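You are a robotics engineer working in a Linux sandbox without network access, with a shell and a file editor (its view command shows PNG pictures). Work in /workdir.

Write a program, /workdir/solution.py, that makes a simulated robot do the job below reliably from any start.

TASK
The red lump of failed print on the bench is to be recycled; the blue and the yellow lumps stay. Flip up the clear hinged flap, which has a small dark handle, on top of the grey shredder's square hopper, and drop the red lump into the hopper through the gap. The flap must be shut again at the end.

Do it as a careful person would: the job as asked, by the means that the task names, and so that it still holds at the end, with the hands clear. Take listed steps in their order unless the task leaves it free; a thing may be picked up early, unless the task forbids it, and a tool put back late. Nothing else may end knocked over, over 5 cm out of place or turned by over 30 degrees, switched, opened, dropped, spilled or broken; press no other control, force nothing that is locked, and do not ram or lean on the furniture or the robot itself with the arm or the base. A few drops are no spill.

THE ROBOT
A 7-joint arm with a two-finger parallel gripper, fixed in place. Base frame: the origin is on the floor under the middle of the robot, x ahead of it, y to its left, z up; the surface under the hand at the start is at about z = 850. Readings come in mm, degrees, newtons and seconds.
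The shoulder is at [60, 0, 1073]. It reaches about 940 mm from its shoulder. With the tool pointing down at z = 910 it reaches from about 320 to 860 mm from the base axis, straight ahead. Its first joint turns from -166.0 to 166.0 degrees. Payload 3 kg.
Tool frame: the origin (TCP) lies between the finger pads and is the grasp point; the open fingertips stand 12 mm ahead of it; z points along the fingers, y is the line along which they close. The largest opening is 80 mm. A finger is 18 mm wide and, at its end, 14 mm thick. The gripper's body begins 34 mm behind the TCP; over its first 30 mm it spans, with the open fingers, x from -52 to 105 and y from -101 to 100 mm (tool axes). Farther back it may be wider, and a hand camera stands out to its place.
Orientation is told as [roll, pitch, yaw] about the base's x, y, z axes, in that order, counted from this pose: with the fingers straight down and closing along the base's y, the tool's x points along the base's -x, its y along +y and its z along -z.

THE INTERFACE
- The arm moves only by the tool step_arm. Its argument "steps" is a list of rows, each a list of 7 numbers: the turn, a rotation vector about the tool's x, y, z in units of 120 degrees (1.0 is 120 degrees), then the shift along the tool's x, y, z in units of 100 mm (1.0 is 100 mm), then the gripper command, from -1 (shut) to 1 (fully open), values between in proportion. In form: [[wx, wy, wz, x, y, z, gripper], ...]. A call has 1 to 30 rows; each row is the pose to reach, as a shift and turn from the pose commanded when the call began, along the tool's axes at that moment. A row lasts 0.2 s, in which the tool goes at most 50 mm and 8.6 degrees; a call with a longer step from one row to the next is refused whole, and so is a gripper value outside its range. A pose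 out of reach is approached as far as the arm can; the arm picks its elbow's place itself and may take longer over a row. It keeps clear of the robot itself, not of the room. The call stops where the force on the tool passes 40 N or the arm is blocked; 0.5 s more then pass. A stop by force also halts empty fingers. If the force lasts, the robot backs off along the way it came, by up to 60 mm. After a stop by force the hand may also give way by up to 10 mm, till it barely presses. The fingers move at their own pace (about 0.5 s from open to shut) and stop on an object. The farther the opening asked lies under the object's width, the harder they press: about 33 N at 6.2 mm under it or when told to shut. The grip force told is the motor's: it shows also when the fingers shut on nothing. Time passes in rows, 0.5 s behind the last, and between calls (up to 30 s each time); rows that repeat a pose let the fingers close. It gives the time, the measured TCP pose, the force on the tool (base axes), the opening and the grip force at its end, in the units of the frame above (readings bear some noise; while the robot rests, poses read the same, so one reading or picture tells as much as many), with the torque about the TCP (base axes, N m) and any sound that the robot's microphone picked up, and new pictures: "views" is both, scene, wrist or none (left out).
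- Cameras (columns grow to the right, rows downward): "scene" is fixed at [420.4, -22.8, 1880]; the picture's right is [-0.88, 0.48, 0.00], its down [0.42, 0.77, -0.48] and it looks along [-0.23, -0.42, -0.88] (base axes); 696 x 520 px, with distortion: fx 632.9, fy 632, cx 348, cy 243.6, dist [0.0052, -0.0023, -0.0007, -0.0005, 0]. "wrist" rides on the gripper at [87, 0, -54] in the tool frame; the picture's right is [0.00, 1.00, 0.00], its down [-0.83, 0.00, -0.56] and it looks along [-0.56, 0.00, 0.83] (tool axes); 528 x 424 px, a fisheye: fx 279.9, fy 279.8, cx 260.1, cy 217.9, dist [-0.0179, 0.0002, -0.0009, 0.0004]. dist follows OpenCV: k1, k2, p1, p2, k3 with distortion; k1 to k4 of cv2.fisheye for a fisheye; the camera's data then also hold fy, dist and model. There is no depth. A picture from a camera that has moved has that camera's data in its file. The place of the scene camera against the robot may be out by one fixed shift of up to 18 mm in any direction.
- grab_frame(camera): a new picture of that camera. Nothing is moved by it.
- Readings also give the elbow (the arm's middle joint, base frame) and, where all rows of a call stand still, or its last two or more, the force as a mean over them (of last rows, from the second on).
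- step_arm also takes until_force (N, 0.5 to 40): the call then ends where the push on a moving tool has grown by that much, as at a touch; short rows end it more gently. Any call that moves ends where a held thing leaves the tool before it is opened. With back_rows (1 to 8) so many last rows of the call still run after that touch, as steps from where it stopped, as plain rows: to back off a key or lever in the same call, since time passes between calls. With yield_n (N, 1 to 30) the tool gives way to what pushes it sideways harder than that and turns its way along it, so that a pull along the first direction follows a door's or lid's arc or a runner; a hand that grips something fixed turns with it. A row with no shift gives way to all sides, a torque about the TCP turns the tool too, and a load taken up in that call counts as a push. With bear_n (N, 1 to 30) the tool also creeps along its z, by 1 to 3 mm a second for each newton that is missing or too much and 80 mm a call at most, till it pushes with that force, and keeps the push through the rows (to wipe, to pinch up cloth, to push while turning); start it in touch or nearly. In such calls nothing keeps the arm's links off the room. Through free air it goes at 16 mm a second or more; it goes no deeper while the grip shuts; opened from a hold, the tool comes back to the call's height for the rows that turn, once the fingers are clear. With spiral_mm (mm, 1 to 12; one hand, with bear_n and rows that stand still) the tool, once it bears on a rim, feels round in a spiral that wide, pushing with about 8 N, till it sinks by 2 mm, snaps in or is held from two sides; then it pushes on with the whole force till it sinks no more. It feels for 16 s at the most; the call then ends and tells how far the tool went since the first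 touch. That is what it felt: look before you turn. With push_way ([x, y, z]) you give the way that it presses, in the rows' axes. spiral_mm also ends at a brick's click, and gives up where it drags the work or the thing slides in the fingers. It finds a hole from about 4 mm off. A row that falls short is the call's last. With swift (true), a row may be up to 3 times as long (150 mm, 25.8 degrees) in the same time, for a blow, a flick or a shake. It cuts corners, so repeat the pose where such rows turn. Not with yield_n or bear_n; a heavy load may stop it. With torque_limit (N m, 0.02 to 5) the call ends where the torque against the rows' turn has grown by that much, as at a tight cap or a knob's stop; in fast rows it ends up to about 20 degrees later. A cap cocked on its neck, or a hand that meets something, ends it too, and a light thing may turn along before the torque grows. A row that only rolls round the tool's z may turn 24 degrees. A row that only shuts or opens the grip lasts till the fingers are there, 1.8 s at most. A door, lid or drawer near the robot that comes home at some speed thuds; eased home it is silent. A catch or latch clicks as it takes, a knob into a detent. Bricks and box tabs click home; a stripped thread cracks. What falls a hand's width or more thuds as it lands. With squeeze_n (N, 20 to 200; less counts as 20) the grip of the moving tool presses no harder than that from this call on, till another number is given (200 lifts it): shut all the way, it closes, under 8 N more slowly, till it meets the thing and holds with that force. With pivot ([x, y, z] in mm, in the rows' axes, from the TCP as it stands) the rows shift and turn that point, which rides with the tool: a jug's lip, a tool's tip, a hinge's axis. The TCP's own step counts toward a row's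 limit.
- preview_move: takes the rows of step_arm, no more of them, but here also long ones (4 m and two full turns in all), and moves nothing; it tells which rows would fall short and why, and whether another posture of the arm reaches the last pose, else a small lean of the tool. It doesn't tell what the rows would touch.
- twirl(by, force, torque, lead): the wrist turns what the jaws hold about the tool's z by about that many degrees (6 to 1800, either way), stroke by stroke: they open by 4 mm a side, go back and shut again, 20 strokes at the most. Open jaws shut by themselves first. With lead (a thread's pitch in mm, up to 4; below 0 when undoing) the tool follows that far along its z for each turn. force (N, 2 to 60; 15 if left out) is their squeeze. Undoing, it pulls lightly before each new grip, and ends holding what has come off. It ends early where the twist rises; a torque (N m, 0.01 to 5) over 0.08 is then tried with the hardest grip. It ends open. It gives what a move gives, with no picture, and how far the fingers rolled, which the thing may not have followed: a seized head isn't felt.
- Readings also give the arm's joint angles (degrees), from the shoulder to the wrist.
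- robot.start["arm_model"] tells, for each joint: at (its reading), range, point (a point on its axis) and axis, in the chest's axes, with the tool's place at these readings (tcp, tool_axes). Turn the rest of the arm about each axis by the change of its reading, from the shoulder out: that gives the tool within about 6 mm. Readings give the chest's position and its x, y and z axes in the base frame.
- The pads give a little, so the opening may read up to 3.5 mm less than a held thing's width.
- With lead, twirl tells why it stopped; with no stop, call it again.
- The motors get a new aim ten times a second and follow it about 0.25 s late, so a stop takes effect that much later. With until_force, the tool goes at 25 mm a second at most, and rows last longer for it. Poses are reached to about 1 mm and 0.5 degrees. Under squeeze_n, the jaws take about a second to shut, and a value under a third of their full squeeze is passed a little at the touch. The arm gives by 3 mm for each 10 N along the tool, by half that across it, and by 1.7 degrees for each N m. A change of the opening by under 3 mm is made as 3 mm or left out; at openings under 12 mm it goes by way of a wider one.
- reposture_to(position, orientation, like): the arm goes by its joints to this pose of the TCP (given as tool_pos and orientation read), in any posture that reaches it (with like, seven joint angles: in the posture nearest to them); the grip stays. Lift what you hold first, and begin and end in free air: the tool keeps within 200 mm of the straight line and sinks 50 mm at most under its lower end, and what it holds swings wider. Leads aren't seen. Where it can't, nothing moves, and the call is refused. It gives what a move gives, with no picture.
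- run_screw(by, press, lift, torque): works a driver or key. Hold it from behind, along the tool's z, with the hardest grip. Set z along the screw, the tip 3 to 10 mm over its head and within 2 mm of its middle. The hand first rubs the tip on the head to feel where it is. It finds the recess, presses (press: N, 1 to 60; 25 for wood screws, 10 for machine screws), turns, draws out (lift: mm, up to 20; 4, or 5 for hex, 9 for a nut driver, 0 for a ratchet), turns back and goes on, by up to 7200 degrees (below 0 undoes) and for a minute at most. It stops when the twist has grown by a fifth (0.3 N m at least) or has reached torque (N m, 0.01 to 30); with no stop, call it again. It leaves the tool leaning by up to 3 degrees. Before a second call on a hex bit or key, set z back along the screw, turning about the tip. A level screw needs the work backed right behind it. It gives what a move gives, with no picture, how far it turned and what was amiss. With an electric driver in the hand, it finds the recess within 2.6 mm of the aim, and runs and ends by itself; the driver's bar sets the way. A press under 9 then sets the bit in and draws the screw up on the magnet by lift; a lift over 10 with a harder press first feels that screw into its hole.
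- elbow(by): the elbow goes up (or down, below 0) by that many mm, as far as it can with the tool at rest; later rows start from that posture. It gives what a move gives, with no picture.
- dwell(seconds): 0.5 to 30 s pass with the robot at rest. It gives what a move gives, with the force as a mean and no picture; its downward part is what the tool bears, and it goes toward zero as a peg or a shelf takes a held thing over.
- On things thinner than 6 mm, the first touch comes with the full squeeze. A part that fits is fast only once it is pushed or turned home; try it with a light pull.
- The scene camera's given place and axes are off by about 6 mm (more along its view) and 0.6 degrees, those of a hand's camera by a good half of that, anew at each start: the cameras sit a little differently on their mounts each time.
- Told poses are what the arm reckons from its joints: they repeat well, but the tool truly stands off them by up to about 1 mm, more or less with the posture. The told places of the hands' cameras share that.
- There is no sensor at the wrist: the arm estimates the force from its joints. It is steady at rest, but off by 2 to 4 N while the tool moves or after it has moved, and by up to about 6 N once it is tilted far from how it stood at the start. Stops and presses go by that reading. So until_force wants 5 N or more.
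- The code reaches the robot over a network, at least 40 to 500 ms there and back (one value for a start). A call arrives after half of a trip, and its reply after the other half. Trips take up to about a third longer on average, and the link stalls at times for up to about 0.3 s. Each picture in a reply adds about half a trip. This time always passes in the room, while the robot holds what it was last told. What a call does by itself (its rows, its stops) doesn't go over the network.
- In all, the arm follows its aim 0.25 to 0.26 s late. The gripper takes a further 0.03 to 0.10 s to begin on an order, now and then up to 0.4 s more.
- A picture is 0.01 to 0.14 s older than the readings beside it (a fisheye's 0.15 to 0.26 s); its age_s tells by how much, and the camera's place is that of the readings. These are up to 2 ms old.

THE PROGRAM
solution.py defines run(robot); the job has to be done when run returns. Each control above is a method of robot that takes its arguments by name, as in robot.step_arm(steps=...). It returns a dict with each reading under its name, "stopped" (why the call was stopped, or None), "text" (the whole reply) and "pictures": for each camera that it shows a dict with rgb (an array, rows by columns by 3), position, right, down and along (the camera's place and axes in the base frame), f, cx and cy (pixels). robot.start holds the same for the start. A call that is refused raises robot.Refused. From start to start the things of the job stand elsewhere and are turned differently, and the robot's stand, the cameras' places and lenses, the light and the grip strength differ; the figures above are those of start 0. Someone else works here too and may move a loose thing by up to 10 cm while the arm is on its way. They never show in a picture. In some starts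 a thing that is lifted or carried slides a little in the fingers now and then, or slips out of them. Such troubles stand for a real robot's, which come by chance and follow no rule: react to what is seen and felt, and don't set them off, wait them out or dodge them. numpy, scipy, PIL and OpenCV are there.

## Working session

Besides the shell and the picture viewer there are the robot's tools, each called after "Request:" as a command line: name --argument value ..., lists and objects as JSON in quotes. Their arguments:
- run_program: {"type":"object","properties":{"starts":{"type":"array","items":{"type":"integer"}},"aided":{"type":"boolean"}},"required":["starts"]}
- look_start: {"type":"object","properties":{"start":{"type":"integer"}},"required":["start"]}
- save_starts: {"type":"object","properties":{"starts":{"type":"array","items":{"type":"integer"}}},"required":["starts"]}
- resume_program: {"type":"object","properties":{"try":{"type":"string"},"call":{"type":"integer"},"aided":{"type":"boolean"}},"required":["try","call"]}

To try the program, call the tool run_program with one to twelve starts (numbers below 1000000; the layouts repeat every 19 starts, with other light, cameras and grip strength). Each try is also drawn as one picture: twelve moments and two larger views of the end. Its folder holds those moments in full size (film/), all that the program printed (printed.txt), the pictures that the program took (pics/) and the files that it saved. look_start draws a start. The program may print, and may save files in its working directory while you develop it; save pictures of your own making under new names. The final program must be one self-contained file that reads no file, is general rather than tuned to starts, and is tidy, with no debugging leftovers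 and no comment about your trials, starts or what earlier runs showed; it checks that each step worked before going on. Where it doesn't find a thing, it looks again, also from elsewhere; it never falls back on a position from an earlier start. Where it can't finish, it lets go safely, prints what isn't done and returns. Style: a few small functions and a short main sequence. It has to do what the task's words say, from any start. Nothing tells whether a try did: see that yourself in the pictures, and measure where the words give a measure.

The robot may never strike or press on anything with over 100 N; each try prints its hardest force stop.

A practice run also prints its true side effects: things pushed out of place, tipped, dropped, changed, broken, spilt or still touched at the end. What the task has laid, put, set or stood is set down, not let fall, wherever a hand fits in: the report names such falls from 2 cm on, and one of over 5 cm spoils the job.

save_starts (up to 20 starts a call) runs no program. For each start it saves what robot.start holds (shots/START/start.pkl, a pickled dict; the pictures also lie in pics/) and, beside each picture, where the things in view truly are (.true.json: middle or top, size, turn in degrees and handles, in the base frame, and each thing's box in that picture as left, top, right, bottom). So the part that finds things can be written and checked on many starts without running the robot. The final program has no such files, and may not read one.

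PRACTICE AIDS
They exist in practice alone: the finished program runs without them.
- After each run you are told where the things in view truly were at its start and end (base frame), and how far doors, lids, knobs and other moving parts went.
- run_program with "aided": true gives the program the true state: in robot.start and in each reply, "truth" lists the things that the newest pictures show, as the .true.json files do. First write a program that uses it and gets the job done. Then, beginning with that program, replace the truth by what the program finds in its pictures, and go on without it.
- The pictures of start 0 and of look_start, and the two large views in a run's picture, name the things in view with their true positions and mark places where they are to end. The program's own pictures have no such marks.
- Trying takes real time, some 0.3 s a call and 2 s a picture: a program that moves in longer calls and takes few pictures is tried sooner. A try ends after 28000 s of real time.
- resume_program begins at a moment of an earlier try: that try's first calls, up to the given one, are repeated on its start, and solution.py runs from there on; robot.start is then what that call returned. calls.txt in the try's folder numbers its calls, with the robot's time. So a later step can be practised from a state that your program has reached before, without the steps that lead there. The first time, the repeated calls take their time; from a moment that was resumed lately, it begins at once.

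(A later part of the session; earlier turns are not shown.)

```bash
cd /workdir && ls -la . parts runs && cat parts/a_geom.py parts/b_find.py parts/c_fit.py
```

```text
.:
total 76
drwxr-xr-x  7 agent agent  4096 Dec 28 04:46 .
drwxr-xr-x 22 root  root   4096 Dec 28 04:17 ..
-rw-r--r--  1 agent agent  1921 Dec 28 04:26 base_exp.py
-rw-r--r--  1 agent agent  1655 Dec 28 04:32 kin_test.py
drwxr-xr-x  2 agent agent  4096 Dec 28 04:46 parts
drwxr-xr-x  2 agent agent  4096 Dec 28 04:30 pics
drwxr-xr-x  6 agent agent  4096 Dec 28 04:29 runs
drwxr-xr-x 59 agent agent  4096 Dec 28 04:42 shots
-rw-r--r--  1 agent agent 20329 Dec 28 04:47 sol_dev.py
-rw-r--r--  1 agent agent  3064 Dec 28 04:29 solution.py
drwxr-xr-x  3 agent agent  4096 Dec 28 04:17 start0
-rw-r--r--  1 agent agent   394 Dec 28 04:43 t_coarse.py
-rw-r--r--  1 agent agent   994 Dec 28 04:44 t_edges.py
-rw-r--r--  1 agent agent  1939 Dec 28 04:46 t_plan.py
-rw-r--r--  1 agent agent  3292 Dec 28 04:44 tools.py

parts:
total 36
drwxr-xr-x 2 agent agent 4096 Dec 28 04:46 .
drwxr-xr-x 7 agent agent 4096 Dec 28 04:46 ..
-rw-r--r-- 1 agent agent 2806 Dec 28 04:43 a_geom.py
-rw-r--r-- 1 agent agent 1918 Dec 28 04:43 b_find.py
-rw-r--r-- 1 agent agent 3236 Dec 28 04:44 c_fit.py
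-rw-r--r-- 1 agent agent 6294 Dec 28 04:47 d_model.py
-rw-r--r-- 1 agent agent 6075 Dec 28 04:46 e_plan.py

runs:
total 24
drwxr-xr-x 6 agent agent 4096 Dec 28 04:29 .
drwxr-xr-x 7 agent agent 4096 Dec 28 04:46 ..
drwxr-xr-x 3 agent agent 4096 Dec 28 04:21 002_start1
drwxr-xr-x 4 agent agent 4096 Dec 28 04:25 003_start14
drwxr-xr-x 4 agent agent 4096 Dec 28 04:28 004_start15
drwxr-xr-x 4 agent agent 4096 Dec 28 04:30 005_start2
import itertools

import cv2
import numpy as np
from scipy.ndimage import map_coordinates
from scipy.optimize import least_squares
from scipy.spatial.transform import Rotation

DOWN = np.diag([-1.0, 1.0, -1.0])  # the tool's axes at orientation [0, 0, 0]
BENCH = 850.0


def turn(axes, degrees):
    return Rotation.from_euler(axes, degrees, degrees=True).as_matrix()


def grid(*axes):
    return np.array(list(itertools.product(*axes)), float)


def to_base(site, points):
    """Points of the shredder's frame in the base frame; a site is [x, y, yaw] of the hopper."""
    site, points = np.asarray(site, float)[..., None, :], np.atleast_2d(points)
    c, s = np.cos(np.radians(site[..., 2])), np.sin(np.radians(site[..., 2]))
    x, y, z = np.moveaxis(points, -1, 0)
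    return np.stack(np.broadcast_arrays(site[..., 0] + c * x - s * y, site[..., 1] + s * x + c * y, z), -1)


def to_site(site, points):
    return (points - np.array([site[0], site[1], 0])) @ turn("z", site[2])


def project(cam, points):
    """Pixels of base points, and whether they are in the picture and clear of the fingers."""
    x, y, z = np.moveaxis((points - cam["position"]) @ np.array([cam["right"], cam["down"], cam["along"]]).T, -1, 0)
    k, off = np.r_[cam.get("dist", []), np.zeros(5)], np.hypot(x, y) + 1e-9
    seen = z > 0.45 * off
    if cam.get("model") == "fisheye":
        angle = np.arctan2(off, z)
        scale = angle * np.polyval([*k[3::-1], 1], angle ** 2) / off
        seen &= (y < 0.26 * z) & (angle < 1.02)
    else:
        z = np.maximum(z, 1)
        scale = np.polyval([k[4], k[1], k[0], 1], (off / z) ** 2) / z
    u, v = cam["cx"] + cam["f"] * scale * x, cam["cy"] + cam.get("fy", cam["f"]) * scale * y
    height, width = cam["rgb"].shape[:2]
    return np.stack([u, v], -1), seen & (u > 1) & (v > 1) & (u < width - 2) & (v < height - 2)


def sample(cam, image, points, unseen=np.nan):
    """The values of a one-channel image where the camera sees these base points."""
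    pixels, seen = project(cam, points)
    return np.where(seen, map_coordinates(image, [pixels[..., 1], pixels[..., 0]], order=1), unseen)


def colours(cam):
    """For each colour that matters, an image of how well the pixels match it (0 to 1)."""
    r, g, b = np.moveaxis(np.log(cv2.GaussianBlur(cam["rgb"].astype(np.float32), (0, 0), 1) + 6), -1, 0)
    over = lambda value, level, width: np.clip(0.5 + (value - level) / width, 0, 1)
    warm = over(r - b, 0.42, 0.25)
    return {"wood": warm * over(r, 3.6, 0.4) * over(0.6, r - g, 0.2) * over(0.85, g - b, 0.2),
            "grey": (1 - warm) * over(g, 3.5, 0.3) * over(4.8, g, 0.4),
            "dark": over(3.85, r, 0.5) * over(0.6, r - b, 0.3),
            "yellow": over(g - b, 0.85, 0.3) * over(0.4, r - g, 0.2),
            "red": over(r - g, 0.8, 0.4)}


def patch(xs, ys, zs):
    return grid(*(np.linspace(*a) if np.ndim(a) else [a] for a in (xs, ys, zs)))


LOOKS = [("dark", patch((-45, 45, 3), (-35, 35, 3), 1090)),         # hopper
         ("grey", patch((-182, -112, 2), (-62, 62, 4), 1070)),      # drive housing
         ("dark", patch((-170, -124, 2), (110, 230, 3), 1020)),     # motor
         ("wood", patch((-220, 120, 6), (-230, -130, 2), BENCH)),   # bench in front
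         ("wood", patch((140, 260, 2), (-60, 200, 4), BENCH)),      # bench to the right
         ("wood", patch((-40, 80, 3), (200, 280, 2), BENCH))]       # bench behind


def likeness(cams, sites):
    """How much the pictures look like the shredder standing at each of the sites (0 to 1)."""
    total, count = np.zeros((2, len(LOOKS), len(sites)))
    for cam in cams:
        images = colours(cam)
        for i, (colour, points) in enumerate(LOOKS):
            values = sample(cam, images[colour], to_base(sites, points))
            total[i] += np.nansum(values, 1)
            count[i] += np.isfinite(values).sum(1)
    return np.average((total + 1.2) / (count + 3), 0, [2, 2, 1, 1, 1, 1])


def best_site(cams, sites):
    scores = likeness(cams, sites)
    weights = np.exp((scores - scores.max()) / 0.005)
    near = np.abs(sites - sites[scores.argmax()]).max(1) < 40
    return np.average(sites[near], 0, weights[near]), scores.max()


def spot_shredder(cams):
    """A rough site of the shredder anywhere in reach, and how good the match is."""
    spots = patch((-900, 900, 91), (-900, 900, 91), 1090)
    spots = spots[np.abs(np.hypot(*spots.T[:2]) - 620) < 320]
    dark = np.max([sample(cam, colours(cam)["dark"], spots, 0) for cam in cams], 0) > 0.3
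    sites = (spots[dark, None] * [1, 1, 0] + grid([0], [0], range(0, 360, 10))).reshape(-1, 3)
    site, _ = best_site(cams, sites)
    return best_site(cams, site + patch((-32, 32, 17), (-32, 32, 17), (-12, 12, 13)))


X, Y, Z = np.eye(3)
EDGES = [(patch((-34, 34, 8), -56, 1070), -Z), (patch((-34, 34, 8), -56, 1050), Z),          # yellow label
         (patch(-40, -56, (1054, 1066, 4)), X), (patch(40, -56, (1054, 1066, 4)), -X),
         (patch(-60, (-40, 40, 8), 1089), -X), (patch(60, (-40, 40, 8), 1089), X),           # rim, inside
         (patch((-50, 50, 8), 50, 1087), Y), (patch((-50, 50, 8), -50, 1090), -Y),
         (patch((-180, -114, 6), -80, 1042), Z), (patch((-180, -114, 6), -80, 1018), -Z),    # display
         (patch((-80, 80, 10), -80, 851), -Y), (patch((-185, -110, 6), -80, 852), -Y),       # foot
         (patch(-198, -78, (870, 1040, 8)), -X), (patch(88, (-70, 70, 8), 961), X),
         (patch(88, -78, (865, 950, 6)), X), (patch(-196, (-60, 60, 8), 1066), -X)]


def corrected(cam, mount):
    """The picture with its camera shifted (mm) and turned (degrees) in its own axes."""
    axes = np.array([cam["right"], cam["down"], cam["along"]])
    right, down, along = turn("xyz", mount[3:]).T @ axes
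    return {**cam, "position": cam["position"] + mount[:3] @ axes, "right": right, "down": down, "along": along}


def find_edges(cam, site, reach):
    """Points of the shredder's edges, the pixels where the picture shows them, and their normals there."""
    points = np.vstack([p for p, _ in EDGES])
    ahead = points + np.vstack([[(p[1] - p[0]) / 10] * len(p) for p, _ in EDGES])
    bright = points + np.vstack([[side] * len(p) for p, side in EDGES])
    (pixels, seen), (ahead, _), (bright, _) = (project(cam, to_base(site, p)) for p in (points, ahead, bright))
    normals = (ahead - pixels)[:, ::-1] * [1, -1]
    normals /= np.linalg.norm(normals, axis=1, keepdims=True)
    normals *= np.sign(np.sum(normals * (bright - pixels), 1, keepdims=True))
    steps = np.arange(-reach, reach + 0.1, 0.25)
    lines = pixels[:, None] + steps[:, None] * normals[:, None]
    image = np.sqrt(cv2.GaussianBlur(cam["rgb"][..., 0].astype(np.float32), (0, 0), 0.8) + 4)
    value = lambda at: map_coordinates(image, [at[..., 1], at[..., 0]], order=1, mode="nearest")
    slopes = value(lines + normals[:, None]) - value(lines - normals[:, None])
    best = (slopes * (1 - 0.3 * (steps / reach) ** 2)).argmax(1)
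    keep = seen & (slopes.max(1) > 0.7) & (np.abs(steps[best]) < reach)
    return points[keep], lines[np.arange(len(best)), best][keep], normals[keep]


def fit_shredder(cams, site):
    """Fits the site and the hand camera's mount to the edges; also gives the share of edges that agree."""
    guess = np.r_[site, np.zeros(6)]
    for reach in (16, 12, 8, 6, 4, 3, 3):
        found = [find_edges(corrected(cam, guess[3:]), guess[:3], reach) for cam in cams]

        def misses(p):
            off = [np.sum((project(corrected(cam, p[3:]), to_base(p[:3], points))[0] - pixels) * normals, 1)
                   for cam, (points, pixels, normals) in zip(cams, found)]
            return np.concatenate(off + [p[3:] / [3, 3, 3, 0.3, 0.3, 0.3]] * reach)
        fit = least_squares(misses, guess, loss="cauchy", f_scale=reach / 4, x_scale="jac")
        guess = fit.x
    agreeing = np.sum(np.abs(fit.fun[:-6 * reach]) < 1.2)
    return guess[:3], guess[3:], agreeing / (len(cams) * sum(len(p) for p, _ in EDGES))
```

```bash
cd /workdir && cat parts/d_model.py parts/e_plan.py && cat tools.py base_exp.py
```

```text
PIVOT, HANDLE = np.array([0, 66, 1100.0]), np.array([0, -40, 1131.0])
# Solids are [x from, to, y from, to, z from, to, radius added all round in x and y].
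FLAP = np.array([[-70, 70, -61, 62, 1090, 1096, 0], [-31, 31, -40, -40, 1127, 1135, 4.5],
                 [-31, -31, -40, -40, 1096, 1135, 5], [31, 31, -40, -40, 1096, 1135, 5]])
MACHINE = np.array([[-88, 88, -80, 80, 850, 857, 0], [-88, -68, -79, 79, 850, 963, 0],
                    [68, 88, -79, 79, 850, 963, 0], [0, 0, 0, 0, 850, 930, 47],
                    [-66, 66, -56, 56, 958, 1020, 0], [-66, -60, -56, 56, 958, 1090, 0],
                    [60, 66, -56, 56, 958, 1090, 0], [-66, 66, -56, -50, 958, 1090, 0],
                    [-66, 66, 50, 56, 958, 1090, 0], [-198, -96, -80, 80, 850, 1070, 0],
                    [-186, -108, -91, -80, 955, 997, 0], [-200, -94, 80, 260, 850, 1045, 0]])
FURNITURE = np.array([[-290, 2000, -270, 400, 0, BENCH, 0], [-2000, 2000, 370, 500, 0, 3000, 0],
                      [-220, 2000, 205, 400, 1380, 1550, 0]])  # bench, wall, shelf


def balls(xs, ys, zs, radius):
    points = patch(xs, ys, zs)
    return np.c_[points, np.full(len(points), radius)]


# Balls [x, y, z, radius] in the tool's frame; a finger's y counts from its pad.
FINGER = np.vstack([balls((-6, 6, 2), (3, 11, 2), (-5, 8.5, 2), 3), balls((-6, 6, 2), 21, (-32, -23, 2), 5)])
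PALM = np.vstack([balls((-12, 12, 2), (-95, 95, 13), -41, 6), balls((-13, 13, 2), (-91, 91, 9), -65, 10),
                  balls((-14, 14, 2), (-86, 86, 7), -96, 14), balls(0, (-66, 90, 2), -120, 18),
                  balls((-20, 20, 2), -70, -128, 20), balls(0, 0, (-150, -130, 2), 45),
                  balls(-49, (-13, 13, 2), (-78, -47, 3), 3), balls((35, 65, 3), 0, -83, 11),
                  balls(94, (-10, 10, 2), -52, 4), balls(104, (-10, 10, 2), -67, 4), balls(89, 0, -67, 16)])


def flap_turn(angle):
    return turn("x", -np.asarray(angle, float).reshape(-1, 1)).reshape(*np.shape(angle), 3, 3)


def handle_at(angle):
    return PIVOT + flap_turn(angle) @ (HANDLE - PIVOT)


def distance(points, solids):
    nearest = np.inf
    for solid in solids:
        x, y, z = (np.maximum(np.maximum(solid[2 * i] - points[..., i], points[..., i] - solid[2 * i + 1]), 0)
                   for i in range(3))
        nearest = np.minimum(nearest, np.hypot(np.maximum(np.hypot(x, y) - solid[6], 0), z))
    return nearest


class Room:
    """What the arm has to keep clear of, in the shredder's frame."""

    def __init__(self, site):
        self.site, self.flap, self.loose = site, 0.0, []

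    def space(self, centres, radii, flap=None):
        """The least free space round each set of balls."""
        column, pole = to_site(self.site, np.array([[60, 0, 0], [-160, 175, 0]]))[:, [0, 0, 1, 1]]
        solids = [*MACHINE, *FURNITURE, *self.loose, [*column, 0, 1130, 100], [*pole, 0, 3000, 40]]
        as_shut = (centres - PIVOT) @ flap_turn(self.flap if flap is None else flap) + PIVOT
        return (np.minimum(distance(centres, solids), distance(as_shut, FLAP)) - radii).min(-1)

    def hand_space(self, places, axes, gap, flap=None):
        """The free space round the fingers and round the rest of the hand, at poses in this frame."""
        finger = FINGER + [0, gap / 2, 0, 0]
        return [self.space(places[..., None, :] + part[:, :3] @ np.swapaxes(axes, -1, -2), part[:, 3], flap)
                for part in (np.vstack([finger, finger * [1, -1, 1, 1]]), PALM)]


class Arm:
    """The arm's kinematics in the base frame, for many postures at once."""

    def __init__(self, start):
        model = {name: np.array(value, float) for name, value in start["arm_model"].items()}
        self.zero, self.limits = model["at"], model["range"]
        self.limits[3, 0] = 38  # short of the stretched elbow
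        self.points, self.tcp = model["point"] + start["chest position"], model["tcp"] + start["chest position"]
        self.spins = model["axis"] / np.linalg.norm(model["axis"], axis=1, keepdims=True)
        self.tool = Rotation.from_matrix(model["tool_axes"].T).as_matrix()

    def joints(self, q):
        """The tool's place and axes, and a point on each joint with the joint's axis."""
        axes, shift, points, spins = np.tile(np.eye(3), (len(q), 1, 1)), 0, [], []
        for j in range(7):
            points.append(axes @ self.points[j] + shift)
            spins.append(axes @ self.spins[j])
            axes = axes @ Rotation.from_rotvec(np.outer(q[:, j] - self.zero[j], self.spins[j]), degrees=True).as_matrix()
            shift = points[j] - axes @ self.points[j]
        return axes @ self.tcp + shift, axes @ self.tool, np.stack(points, 1), np.stack(spins, 1)

    def solve(self, q, places, axes, rounds):
        """The postures that reach the poses by the least motion from q, and whether they do."""
        for _ in range(rounds):
            at, facing, points, spins = self.joints(q)
            miss = np.c_[(places - at) / 500, Rotation.from_matrix(axes @ facing.swapaxes(1, 2)).as_rotvec()]
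            rates = np.concatenate([np.cross(spins, at[:, None] - points) / 500, spins], 2)
            step = (rates @ np.linalg.solve(rates.swapaxes(1, 2) @ rates + 1e-4 * np.eye(6), miss[..., None]))[..., 0]
            step /= np.maximum(1, np.abs(step).max(1, keepdims=True) / 0.35)
            q = np.clip(q + np.degrees(step), self.limits[:, 0] + 3, self.limits[:, 1] - 3)
        return q, np.abs(miss).max(1) < 0.002

    def space(self, q, room, flap=None):
        """The free space round the links from the elbow to the wrist."""
        at, facing, points, spins = self.joints(q)
        elbow, wrist, fore, side = points[:, 3], points[:, 5], spins[:, 4], spins[:, 5]
        head = at - 207 * facing[..., 2]
        parts = [(elbow + 55 * spins[:, 3], 65), (elbow - 55 * spins[:, 3], 65), (wrist - 290 * fore, 62),
                 (wrist - 220 * fore, 60), (wrist - 150 * fore + 70 * side, 42), (wrist - 80 * fore + 82 * side, 40),
                 (wrist + 80 * side, 52), (wrist, 58), ((wrist + head) / 2, 52), (head + 15 * facing[..., 2], 50),
                 (head - 40 * facing[..., 2], 52)]
        centres = to_site(room.site, np.stack([centre for centre, _ in parts], 1))
        return room.space(centres, np.array([radius for _, radius in parts]), flap)


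class Unfinished(Exception):
    """A step can't be done; the text says why."""


def risk(space, least, scale):
    return np.where(space < least, np.inf, 4 * np.exp(-np.maximum(space, 0) / scale))


def plan(arm, room, now, paths, axes, costs, gap, flaps=None):
    """Picks the best of several tool paths (shredder's frame, each with fixed axes).

    Gives its index and the posture to begin it in.
    """
    flaps = np.full(paths.shape[:2], room.flap) if flaps is None else flaps
    fingers, palm = room.hand_space(paths, axes[:, None], gap, flaps)
    costs = costs + risk(fingers.min(1), 1, 3) + risk(palm.min(1), 2, 8)
    places, facings = to_base(room.site, paths), turn("z", room.site[2]) @ axes
    bearing = np.degrees(np.arctan2(*(places[0, 0] - arm.points[0])[1::-1]))
    seeds = np.array([now] + [[bearing + swivel, -15, -swivel, 110, 0, 80, roll]
                              for swivel, roll in grid(range(-60, 61, 30), (-150, -45, 60))])
    best = np.inf, None, None
    for batch in np.array_split(np.argsort(costs), len(costs) // 40 + 1):
        if costs[batch[0]] >= best[0]:
            break
        which = np.repeat(batch, len(seeds))
        first, ok = arm.solve(np.tile(seeds, (len(batch), 1)), places[which, 0], facings[which], 30)
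        q, space, slack = first, np.inf, np.inf
        for step in range(paths.shape[1]):
            q, reached = arm.solve(q, places[which, step], facings[which], 4)
            ok &= reached
            space = np.minimum(space, arm.space(q, room, flaps[which, step]))
            slack = np.minimum(slack, np.abs(q[..., None] - arm.limits).min((1, 2)))
        total = (costs[which] + risk(space, 8, 15) + risk(slack, 3.5, 5) + np.abs(first - now).sum(1) / 400
                 + (first[:, 2] / 110) ** 2 + np.where(ok, 0, np.inf))
        if total.min() < best[0]:
            best = total.min(), which[total.argmin()], first[total.argmin()]
    if best[1] is None:
        raise Unfinished("the arm has no free way to the next pose")
    return best[1:]


def lifted(arm, room, q):
    """A posture, and others like it with the tool higher up or in front of the shredder."""
    at, facing, _, _ = arm.joints(q[None])
    x, y, z = to_site(room.site, at[0])
    spots = grid({x, np.clip(x, -100, 100)}, (y, -160, -220), {max(z, level) for level in (0, 1030, 1180, 1300)})
    postures, ok = arm.solve(np.tile(q, (len(spots), 1)), to_base(room.site, spots), facing, 20)
    return [q, *postures[ok]]


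def route(arm, room, start, goal, gap, carrying):
    """The postures to pass on a short free way between two postures; a load stays over the bench."""
    def stations(way, count):
        return np.vstack([np.linspace(a, b, count) for a, b in zip(way, way[1:])])

    def length(way):
        at = to_site(room.site, arm.joints(stations(way, 6))[0])
        overhang = np.maximum(-180 - at[:, :2], 0).sum(1) * (at[:, 2] - BENCH) / 150
        return np.linalg.norm(np.diff(way, axis=0), axis=1).sum() + carrying * 3 * overhang.mean()

    def space(q):
        at, facing, _, _ = arm.joints(q)
        hand = room.hand_space(to_site(room.site, at), turn("z", -room.site[2]) @ facing, gap)
        return np.min([*hand, arm.space(q, room)], 0)

    ends = np.array([start, goal])
    end_space = space(ends)
    ways = sorted(([start, a, b, goal] for a in lifted(arm, room, start) for b in lifted(arm, room, goal)), key=length)
    for way in ways:
        q = stations(way, 24)
        wanted = np.minimum(30, (0.7 * end_space + 0.4 * np.linalg.norm(q[:, None] - ends, axis=2)).min(1))
        if np.all(space(q) >= wanted):
            return way[1:]
    raise Unfinished("the arm has no free way to the next pose")


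def tool_axes(heading, lean, side_lean=0):
    """Tool axes in the shredder's frame.

    At heading 0 the camera is on the near side; lean tips the hand toward the camera, side_lean along the fingers' line.
    """
    angles = np.stack(np.broadcast_arrays(heading + 90, -lean, side_lean), -1)
    return turn("ZYX", angles) @ DOWN


def view_options(target, span, headings, leans):
    """Tool poses from which the hand camera sees a point from this far, clear of the fingers."""
    heading, lean = grid(headings, leans).T
    axes = tool_axes(heading, lean)
    paths = target - axes @ (np.array([87, 0, -54]) + span * np.array([-0.375, 0, 0.927]))
    return paths[:, None], axes, np.abs(heading - headings[0]) / 20 + np.abs(lean - leans[0]) / 10


def flap_options():
    """Ways to take the handle, swing the flap up with the tool's axes fixed, and draw back."""
    angle, side, lean, back = grid(range(55, 91, 5), (-90, 90), range(-30, 31, 10), range(-35, 11, 5)).T
    axes = flap_turn(back) @ tool_axes(side, lean)
    flaps = angle[:, None] * np.r_[0, 0, np.linspace(0, 1, 8), 1, 1]
    paths = handle_at(flaps) - np.r_[55, 25, np.full(8, 2), 20, 45][:, None] * axes[:, None, :, 2]
    return paths, axes, (90 - angle) / 5 + np.abs(lean) / 30, flaps


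def grasp_options(lump):
    """Ways down to a lump on the bench: along the fingers or plumb, upright or leaning away from neighbours."""
    heading, lean, plumb, shy = grid(range(0, 360, 10), (-30, -20, -10, 0, 10, 15, 20, 25, 29, 32), (0, 1), (0, 4)).T
    axes = tool_axes(heading, lean)
    grips = np.array([*lump, BENCH + 17]) + (shy * np.sign(lean))[:, None] * axes[..., 0] * [1, 1, 0]
    up = np.where(plumb[:, None], Z, -axes[..., 2])
    paths = grips[:, None] + np.array([80, 55, 30, 15, 0])[:, None] * up[:, None]
    overhang = np.maximum(-235 - paths[:, 0, :2], 0).sum(1)
    return paths, axes, np.abs(lean) / 25 + shy / 4 + plumb / 20 + overhang / 30


def drop_options():
    """Ways to bring the lump down into the hopper's mouth, the lower the better."""
    heading, lean, y, z = grid((-20, 0, 20, 160, 180, 200), range(-40, 41, 5), (-20, -10, 0), range(1064, 1113, 6)).T
    axes = tool_axes(heading, lean)
    paths = np.c_[0 * y, y, z][:, None] - np.array([110, 80, 50, 25, 0])[:, None] * axes[:, None, :, 2]
    return paths, axes, (z - 1064) / 12 + np.abs(lean) / 40 + np.abs(y) / 40
import pickle, json, numpy as np, cv2
def load(s):
    d=pickle.load(open(f'shots/{s}/start.pkl','rb'))
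    t={}
    for c in ('scene','wrist'):
        for th in json.load(open(f'shots/{s}/pics/000_{c}.true.json'))['things']:
            t.setdefault(th['name'],th)
    return d,t
def montage(ims,cols,path):
    h=max(i.shape[0] for i in ims); w=max(i.shape[1] for i in ims)
    rows=(len(ims)+cols-1)//cols
    M=np.zeros((rows*h,cols*w,3),np.uint8)
    for k,i in enumerate(ims):
        M[k//cols*h:k//cols*h+i.shape[0],k%cols*w:k%cols*w+i.shape[1]]=i
    cv2.imwrite(path,M[...,::-1])
def shred(s):
    d,t=load(s)
    if 'shredder hopper' in t:
        h=t['shredder hopper']; return np.array([h['top'][0],h['top'][1],h['yaw']])
    if 'shredder lid' in t:
        l=t['shredder lid']; p=np.array(l['pivot'][:2]); q=np.array(l['handles'][0][:2]); b=(p-q)/np.linalg.norm(p-q)
        return np.r_[p-66*b, np.degrees(np.arctan2(-b[0],b[1]))]
def Rz(a):
    a=np.radians(a); return np.array([[np.cos(a),-np.sin(a),0],[np.sin(a),np.cos(a),0],[0,0,1]])
from scipy.spatial.transform import Rotation as Rot
R0=np.diag([-1.,1,-1])
def rot(o): return Rot.from_euler('xyz',o,degrees=True).as_matrix()@R0
def proj(c,P):
    P=np.asarray(P,float); d=P-np.array(c['position'])
    x,y,z=d@np.array(c['right']),d@np.array(c['down']),d@np.array(c['along'])
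    k=c['dist']
    if c['model']=='fisheye':
        r=np.hypot(x,y)+1e-9; t=np.arctan2(r,z); s=t*(1+k[0]*t**2+k[1]*t**4+k[2]*t**6+k[3]*t**8)/r
        u,v=x*s,y*s
    else:
        x,y=x/z,y/z; r2=x*x+y*y; s=1+k[0]*r2+k[1]*r2**2+k[4]*r2**3
        u=x*s+2*k[2]*x*y+k[3]*(r2+2*x*x); v=y*s+k[2]*(r2+2*y*y)+2*k[3]*x*y
    return np.stack([c['cx']+c['f']*u,c['cy']+c['fy']*v],-1)
def plane(c,o,ex,ey,xr,yr,s=3,grid=20,gamma=0.7):
    xs=np.arange(xr[0],xr[1],1/s); ys=np.arange(yr[0],yr[1],1/s)
    P=np.array(o)+xs[None,:,None]*np.array(ex)+ys[:,None,None]*np.array(ey)
    uv=proj(c,P).astype(np.float32)
    im=cv2.remap(c['rgb'],uv[...,0],uv[...,1],cv2.INTER_CUBIC)
    im=(255*(im/255.)**gamma).astype(np.uint8)
    if grid:
        ov=im.copy()
        for x in range(int(np.ceil(xr[0]/grid))*grid,xr[1],grid):
            u=int((x-xr[0])*s); cv2.line(ov,(u,0),(u,im.shape[0]),(0,255,255),1); cv2.putText(im,str(x),(u+2,12),0,.4,(255,255,0),1)
        for y in range(int(np.ceil(yr[0]/grid))*grid,yr[1],grid):
            v=int((y-yr[0])*s); cv2.line(ov,(0,v),(im.shape[1],v),(0,255,255),1); cv2.putText(im,str(y),(2,v-2),0,.4,(255,255,0),1)
        im=cv2.addWeighted(im,.75,ov,.25,0)
    return im
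def inframe(c,S):
    c=dict(c); R=Rz(S[2]).T
    c['position']=R@(np.array(c['position'])-[S[0],S[1],0])
    for k in('right','down','along'): c[k]=R@np.array(c[k])
    return c
LAY={}
def layout(s):
    for k in (s%19,s%19+19,s%19+38):
        S=shred(k)
        if S is not None: return S
def ray(c,u,v):
    x,y=(u-c['cx'])/c['f'],(v-c['cy'])/c['fy']
    if c['model']=='fisheye':
        r=np.hypot(x,y); t=r
        for i in range(5): t=r/(1+c['dist'][0]*t*t+c['dist'][1]*t**4)
        x,y,z=x/r*np.sin(t),y/r*np.sin(t),np.cos(t)
    else: z=1
    return x*np.array(c['right'])+y*np.array(c['down'])+z*np.array(c['along'])
def hit(c,u,v,axis,val):
    d=ray(c,u,v); return np.array(c['position'])+d*(val-c['position'][axis])/d[axis]
import numpy as np, pickle
from scipy.spatial.transform import Rotation as Rot
R0=np.diag([-1.,1,-1])
def rot(o): return Rot.from_euler('xyz',o,degrees=True).as_matrix()@R0
def rpy(R): return Rot.from_matrix(R@R0).as_euler('xyz',degrees=True)
def Rz(a): return Rot.from_euler('z',a,degrees=True).as_matrix()
def Rx(a): return Rot.from_euler('x',a,degrees=True).as_matrix()
def Ry(a): return Rot.from_euler('y',a,degrees=True).as_matrix()
class Arm:
    def __init__(s,robot):
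        s.robot=robot; s.r=robot.start; s.g=80; s.sync(); s.log=[]
    def sync(s): s.p=np.array(s.r['tool_pos'],float); s.R=rot(s.r['orientation'])
    def path(s,poses,gap=None,step=40,turn=7,hold=0,**kw):
        if gap is not None: s.g=gap
        pts=[]; p,R=s.p,s.R
        for q,Q in poses:
            w=Rot.from_matrix(R.T@Q).as_rotvec()
            n=max(1,int(np.ceil(max(np.linalg.norm(q-p)/step,np.degrees(np.linalg.norm(w))/turn))))
            pts+=[(p+(q-p)*k/n,R@Rot.from_rotvec(w*k/n).as_matrix()) for k in range(1,n+1)]
            p,R=q,Q
        pts+=[pts[-1]]*hold
        for i in range(0,len(pts),30):
            ch=pts[i:i+30]
            rows=[[*(Rot.from_matrix(s.R.T@Q).as_rotvec(degrees=True)/120),*(s.R.T@(q-s.p)/100),s.g/40-1] for q,Q in ch]
            k=dict(kw)
            if i+30<len(pts): k.pop('views',None)
            s.r=s.robot.step_arm(steps=[[float(v) for v in r] for r in rows],**k)
            s.p,s.R=ch[-1]
            r=s.r; s.log.append(r)
            lid=[t['now'] for t in r.get('truth',[]) if t['name']=='shredder lid']
            print(r['t'],r['tool_pos'],r['orientation'],'err',np.round(np.array(r['tool_pos'])-s.p,1),'F',r['ft_force'],'T',r['torque'],'gap',r['finger_gap'],r['grasp_force'],r['stopped'],lid,r['joint angles'])
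            if s.r['stopped']: print(r['text']); s.sync(); return False
        return True
    def go(s,p,R,**kw): return s.path([(np.array(p,float),R)],**kw)
```

```bash
cd /workdir && cat solution.py t_plan.py t_edges.py t_coarse.py; ls runs/005_start2 runs/005_start2/*; cat runs/005_start2/printed.txt | cut -c1-400 | head -60
```

```text
import numpy as np, pickle
from scipy.spatial.transform import Rotation as Rot
R0=np.diag([-1.,1,-1])
def rot(o): return Rot.from_euler('xyz',o,degrees=True).as_matrix()@R0
def rpy(R): return Rot.from_matrix(R@R0).as_euler('xyz',degrees=True)
def Rz(a): return Rot.from_euler('z',a,degrees=True).as_matrix()
def Rx(a): return Rot.from_euler('x',a,degrees=True).as_matrix()
def Ry(a): return Rot.from_euler('y',a,degrees=True).as_matrix()
class Arm:
    def __init__(s,robot):
        s.robot=robot; s.r=robot.start; s.g=80; s.sync(); s.log=[]
    def sync(s): s.p=np.array(s.r['tool_pos'],float); s.R=rot(s.r['orientation'])
    def path(s,poses,gap=None,step=40,turn=7,hold=0,**kw):
        if gap is not None: s.g=gap
        pts=[]; p,R=s.p,s.R
        for q,Q in poses:
            w=Rot.from_matrix(R.T@Q).as_rotvec()
            n=max(1,int(np.ceil(max(np.linalg.norm(q-p)/step,np.degrees(np.linalg.norm(w))/turn))))
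            pts+=[(p+(q-p)*k/n,R@Rot.from_rotvec(w*k/n).as_matrix()) for k in range(1,n+1)]
            p,R=q,Q
        pts+=[pts[-1]]*hold
        for i in range(0,len(pts),30):
            ch=pts[i:i+30]
            rows=[[*(Rot.from_matrix(s.R.T@Q).as_rotvec(degrees=True)/120),*(s.R.T@(q-s.p)/100),s.g/40-1] for q,Q in ch]
            k=dict(kw)
            if i+30<len(pts): k.pop('views',None)
            s.r=s.robot.step_arm(steps=[[float(v) for v in r] for r in rows],**k)
            s.p,s.R=ch[-1]
            r=s.r; s.log.append(r)
            lid=[t['now'] for t in r.get('truth',[]) if t['name']=='shredder lid']
            print(r['t'],r['tool_pos'],r['orientation'],'err',np.round(np.array(r['tool_pos'])-s.p,1),'F',r['ft_force'],'T',r['torque'],'gap',r['finger_gap'],r['grasp_force'],r['stopped'],lid,r['joint angles'])
            if s.r['stopped']: print(r['text']); s.sync(); return False
        return True
    def go(s,p,R,**kw): return s.path([(np.array(p,float),R)],**kw)
def run(robot):
    a=Arm(robot)
    h=[t for t in robot.start['truth'] if t['name']=='shredder hopper'][0]
    S=Rz(h['yaw']); o=np.array([*h['top'][:2],0.])
    W=lambda x,y,z:o+S@np.array([x,y,z],float)
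    def F(yaw=0,lam=0): return S@Rz(yaw)@Rx(-lam)@Rz(90)@R0
    a.go(W(0,-150,1330),F(),views='wrist')
    a.go(W(0,-100,1330),F(0,-40),views='wrist')
    a.go(W(0,-130,1200),F(),views='wrist')
    a.go(W(-120,-170,1150),F(),views='wrist')
    a.go(W(-150,-60,1230),F(0,25),views='wrist')
    a.go(W(0,-60,1230),F(0,25),views='wrist')
    a.go(W(-60,-200,1150),F(),views='wrist')
    a.go(W(-60,-200,1000),F(),views='wrist')
    a.go(W(-60,-190,960),F(0,-10),views='wrist')
    a.go(W(-60,-200,1150),F(),views='wrist')
    a.go(W(200,-100,1200),F(45),views='wrist')
    a.go(W(230,0,1100),F(90),views='wrist')
    a.go(W(200,-100,1200),F(45),views='wrist')
    a.go(W(-150,-200,1200),F(-45),views='wrist')
    a.go(W(-280,-130,1150),F(-60),views='wrist')
    a.go(W(-100,-200,1200),F(0),views='wrist')
    a.go(W(100,-170,1100),F(0),views='wrist')
    a.go(W(92,-190,1020),F(0),views='wrist')
    pickle.dump(a.log,open('log.pkl','wb'))
from tools import *
import sol_dev as D, time, sys
np.set_printoptions(suppress=True,precision=0,linewidth=200)
def desc(R): 
    return np.r_[np.degrees(np.arctan2(R[0,0],-R[1,0])),np.degrees(np.arcsin(-R[:2,2]))]
for s in map(int,sys.argv[1:]):
    d,t=load(s); S=layout(s); arm=D.Arm(d); room=D.Room(S); q=np.array(d['joint angles'])
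    lump=D.to_site(S,np.array(t['failed print']['centre']))
    room.loose=[[190,190,-160,-160,850,937,42],[430,430,-170,-170,850,932,38]]
    print('== start',s,S,lump)
    def do(name,paths,axes,costs,gap,flaps=None,carry=False,end=0):
        global q
        t0=time.time()
        try:
            i,g=D.plan(arm,room,q,paths,axes,costs,gap,flaps); t1=time.time()
            w=D.route(arm,room,q,g,gap,carry)
        except D.Unfinished as e: print(name,'FAIL',e); return
        f=None if flaps is None else flaps[i]
        sp=[a.min() for a in room.hand_space(paths[i],axes[i],gap,f)]
        q=g;sa=1e9
        for k,p in enumerate(list(paths[i])+(list(paths[i][::-1]) if flaps is None else [])):
            q=arm.solve(q[None],D.to_base(S,p),D.turn('z',S[2])@axes[i],5)[0][0]; sa=min(sa,arm.space(q[None],room,None if f is None else f[k])[0])
        print('  %-5s'%name,desc(axes[i]),paths[i][-1],'' if f is None else f[-1],g,'q4end %.0f'%q[3],'space',np.array(sp+[sa]),'via',*[D.to_site(S,p) for p in arm.joints(np.array(w[:2]))[0]],'%.1f %.1f'%(t1-t0,time.time()-t1))
        if f is not None: room.flap=f[-1]
        return i,g
    T=np.array([-20,-56,1040.])
    do('v1',*D.view_options(T,340,(0,-15,15),(8,18,28)),80)
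    do('v2',*D.view_options(T,290,(50,40,30),(8,18,28)),80)
    do('v3',*D.view_options(T,290,(-50,-40,-30),(8,18,28)),80)
    p,a,c,f=D.flap_options(); do('flap',p,a,c,22,f); qo=q.copy()
    do('grasp',*D.grasp_options(lump[:2]),54)
    do('drop',*D.drop_options(),48,carry=True)
    try: D.route(arm,room,q,qo,22,False)
    except D.Unfinished: print('BACK FAIL')
from tools import *
import sol_dev as D
np.set_printoptions(suppress=True,precision=1,linewidth=170)
log=pickle.load(open('runs/005_start2/log.pkl','rb'))
idx=(0,2,4,5,10,13,15,3)
cams=[log[i]['pictures']['wrist'] for i in idx]
S=np.array([450,300,-90.])
site,m,q=D.fit_shredder(cams,S); print(site-S,m,q)
L=[]
for c in cams:
    c=D.corrected(c,m); im=cv2.resize((255*(c['rgb']/255.)**.7).astype(np.uint8),None,fx=2,fy=2,interpolation=cv2.INTER_CUBIC)
    P,px,n=D.find_edges(c,site,4)
    r=np.sum((px-D.project(c,D.to_base(site,P))[0])*n,1)
    out=[]
    for p,_ in D.EDGES:
        k=(np.abs(P[:,None]-p).sum(2)<1e-6).any(1); out.append('%d:%.1f'%(k.sum(),np.median(r[k])) if k.any() else '-')
        for u,v in D.project(c,D.to_base(site,p))[0]: cv2.circle(im,(int(u*2+1),int(v*2+1)),2,(0,255,255),-1)
    for u,v in px: cv2.circle(im,(int(u*2+1),int(v*2+1)),1,(255,0,255),-1)
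    print(' '.join('%7s'%o for o in out))
    L.append(im[200:720,340:1040])
montage(L[:6],3,'pics/zoom.png')
from tools import *
import sol_dev as D, time
np.set_printoptions(suppress=True,precision=1,linewidth=170)
for s in range(57):
    d,t=load(s); S=layout(s); o=[]
    t0=time.time()
    for cams in ([d['pictures']['scene']],list(d['pictures'].values())):
        site,sc=D.spot_shredder(cams); e=site-S; e[2]=(e[2]+180)%360-180
        o+=[e,round(sc,2)]
    print(s,*o,round(time.time()-t0,1))
runs/005_start2/calls.txt
runs/005_start2/film.png
runs/005_start2/log.pkl
runs/005_start2/printed.txt
runs/005_start2/solution.py

runs/005_start2:
calls.txt
film
film.png
log.pkl
pics
printed.txt
solution.py

runs/005_start2/film:
00_0s.png
01_6s.png
02_6s.png
03_11s.png
04_18s.png
05_18s.png
06_25s.png
07_25s.png
08_31s.png
09_37s.png
10_37s.png
11_37s.png

runs/005_start2/pics:
000_scene.json
000_scene.png
000_wrist.json
000_wrist.png
001_wrist.json
001_wrist.png
002_wrist.json
002_wrist.png
003_wrist.json
003_wrist.png
005_wrist.json
005_wrist.png
006_wrist.json
006_wrist.png
007_wrist.json
007_wrist.png
009_wrist.json
009_wrist.png
010_wrist.json
010_wrist.png
011_wrist.json
011_wrist.png
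012_wrist.json
012_wrist.png
014_wrist.json
014_wrist.png
015_wrist.json
015_wrist.png
016_wrist.json
016_wrist.png
018_wrist.json
018_wrist.png
019_wrist.json
019_wrist.png
021_wrist.json
021_wrist.png
022_wrist.json
022_wrist.png
023_wrist.json
023_wrist.png
1.8 [299.5, 300.9, 1330.3] [-0.1, 0.0, 0.0] err [-0.5  0.9  0.3] F [-0.6, 0.2, -1.1] T [0.17, -0.08, -0.02] gap 80.2 0.0 None [-0.0] [12.5, -31.0, 25.6, 106.7, 13.0, 101.6, 37.6]
3.9 [349.9, 299.8, 1330.3] [0.2, -39.7, -0.3] err [-0.1 -0.2  0.3] F [-1.2, -1.6, -2.6] T [-0.06, -0.59, 0.0] gap 80.2 0.0 None [-0.0] [9.4, -48.0, 31.1, 128.3, -0.8, 62.2, 38.5]
5.9 [319.6, 300.3, 1199.8] [0.1, 0.0, -0.1] err [-0.4  0.3 -0.2] F [0.4, 0.5, -1.5] T [0.04, -0.03, 0.13] gap 80.2 0.0 None [-0.0] [15.1, -33.6, 26.2, 128.5, 14.3, 82.5, 35.6]
7.8 [279.3, 419.9, 1150.3] [0.0, 0.0, -0.2] err [-0.7 -0.1  0.3] F [-0.5, 1.0, -0.2] T [-0.12, -0.09, 0.14] gap 80.2 0.1 None [-0.0] [15.8, -21.2, 41.0, 123.3, 14.2, 73.4, 50.8]
9.7 [390.4, 450.1, 1230.3] [-0.2, 25.0, 0.0] err [0.4 0.1 0.3] F [0.5, 0.9, 0.1] T [0.18, -0.05, 0.19] gap 80.2 0.1 None [-0.0] [13.8, 14.4, 39.0, 79.5, 11.0, 104.5, 54.3]
11.3 [390.2, 299.1, 1229.7] [0.1, 25.0, 0.1] err [ 0.2 -0.9 -0.3] F [-0.3, 0.0, -0.3] T [0.06, 0.12, 0.07] gap 80.2 0.1 None [-0.0] [2.4, -8.5, 29.8, 101.9, 17.7, 106.8, 33.0]
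13.2 [249.6, 360.1, 1150.2] [0.1, 0.1, -0.2] err [-0.4  0.1  0.2] F [-0.3, -0.1, -1.1] T [0.12, -0.19, 0.09] gap 80.2 0.0 None [-0.0] [10.6, -38.5, 41.2, 133.3, 24.9, 78.7, 40.0]
14.9 [249.7, 359.8, 1000.2] [0.1, 0.4, -0.1] err [-0.3 -0.2  0.2] F [-1.1, -0.1, -0.5] T [0.09, -0.28, 0.09] gap 80.2 0.1 None [-0.0] [8.9, -30.3, 52.8, 148.6, 29.9, 54.8, 39.4]
16.3 [259.5, 360.5, 960.2] [0.0, -9.9, -0.2] err [-0.5  0.5  0.2] F [-2.1, -0.4, -0.4] T [0.09, -0.42, 0.17] gap 80.2 0.1 None [-0.0] [4.9, -29.3, 62.6, 153.8, 27.0, 39.3, 44.4]
18.2 [249.7, 360.3, 1150.4] [-0.1, -0.1, 0.1] err [-0.3  0.3  0.4] F [-0.5, 0.6, -1.3] T [0.06, -0.12, 0.07] gap 80.2 0.0 None [-0.0] [11.2, -38.2, 40.9, 133.3, 24.3, 78.5, 40.2]
20.6 [349.8, 100.2, 1199.8] [0.4, 0.0, 45.2] err [-0.2  0.2 -0.2] F [-0.6, -0.2, -0.3] T [0.12, -0.09, 0.12] gap 80.2 0.2 None [-0.0] [15.6, -46.0, 2.2, 140.0, 1.9, 86.1, -28.2]
22.9 [449.8, 70.4, 1099.5] [-0.1, -0.2, 90.3] err [-0.2  0.4 -0.5] F [-0.2, -0.2, -2.5] T [0.15, -0.1, 0.18] gap 80.2 0.1 None [-0.0] [24.0, -28.7, -12.4, 142.5, -6.3, 65.7, -74.6]
25.3 [349.9, 100.4, 1199.6] [0.2, -0.2, 45.0] err [-0.1  0.4 -0.4] F [-0.4, 1.0, -1.2] T [0.01, -0.14, 0.11] gap 80.2 0.1 None [-0.0] [15.6, -46.1, 2.3, 140.1, 1.9, 85.9, -28.0]
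28.9 [249.6, 450.2, 1200.4] [0.1, 0.0, -45.1] err [-0.4  0.2  0.4] F [-0.2, -0.2, 0.6] T [0.14, -0.2, 0.11] gap 80.2 0.0 None [-0.0] [-6.7, -31.5, 58.6, 112.9, 26.5, 85.3, 90.6]
30.6 [319.1, 580.2, 1151.4] [-0.2, 0.1, -59.9] err [-0.9  0.2  1.4] F [-1.4, 0.7, -2.8] T [0.1, -0.24, 0.11] gap 80.2 0.1 None [-0.0] [-57.7, -32.2, 105.9, 87.3, 31.2, 84.1, 107.1]
33.3 [249.4, 400.1, 1199.8] [0.1, 0.2, 0.4] err [-0.6  0.1 -0.2] F [0.3, 0.6, -0.8] T [-0.03, -0.06, 0.11] gap 80.2 0.0 None [-0.0] [6.9, -33.0, 44.9, 121.0, 22.9, 84.3, 43.9]
35.4 [279.9, 200.3, 1099.9] [0.3, 0.2, 0.0] err [-0.1  0.3 -0.1] F [-1.0, -0.1, -0.7] T [-0.03, -0.18, 0.21] gap 80.2 0.2 None [-0.0] [11.4, -53.7, 25.2, 155.1, 21.1, 76.8, 21.8]
36.9 [260.1, 208.3, 1019.4] [0.1, 0.2, 0.0] err [ 0.1  0.3 -0.6] F [-0.8, -0.3, -0.8] T [0.11, -0.16, 0.16] gap 80.2 0.1 None [-0.0] [15.6, -52.6, 31.3, 165.6, 27.1, 65.4, 23.8]
```

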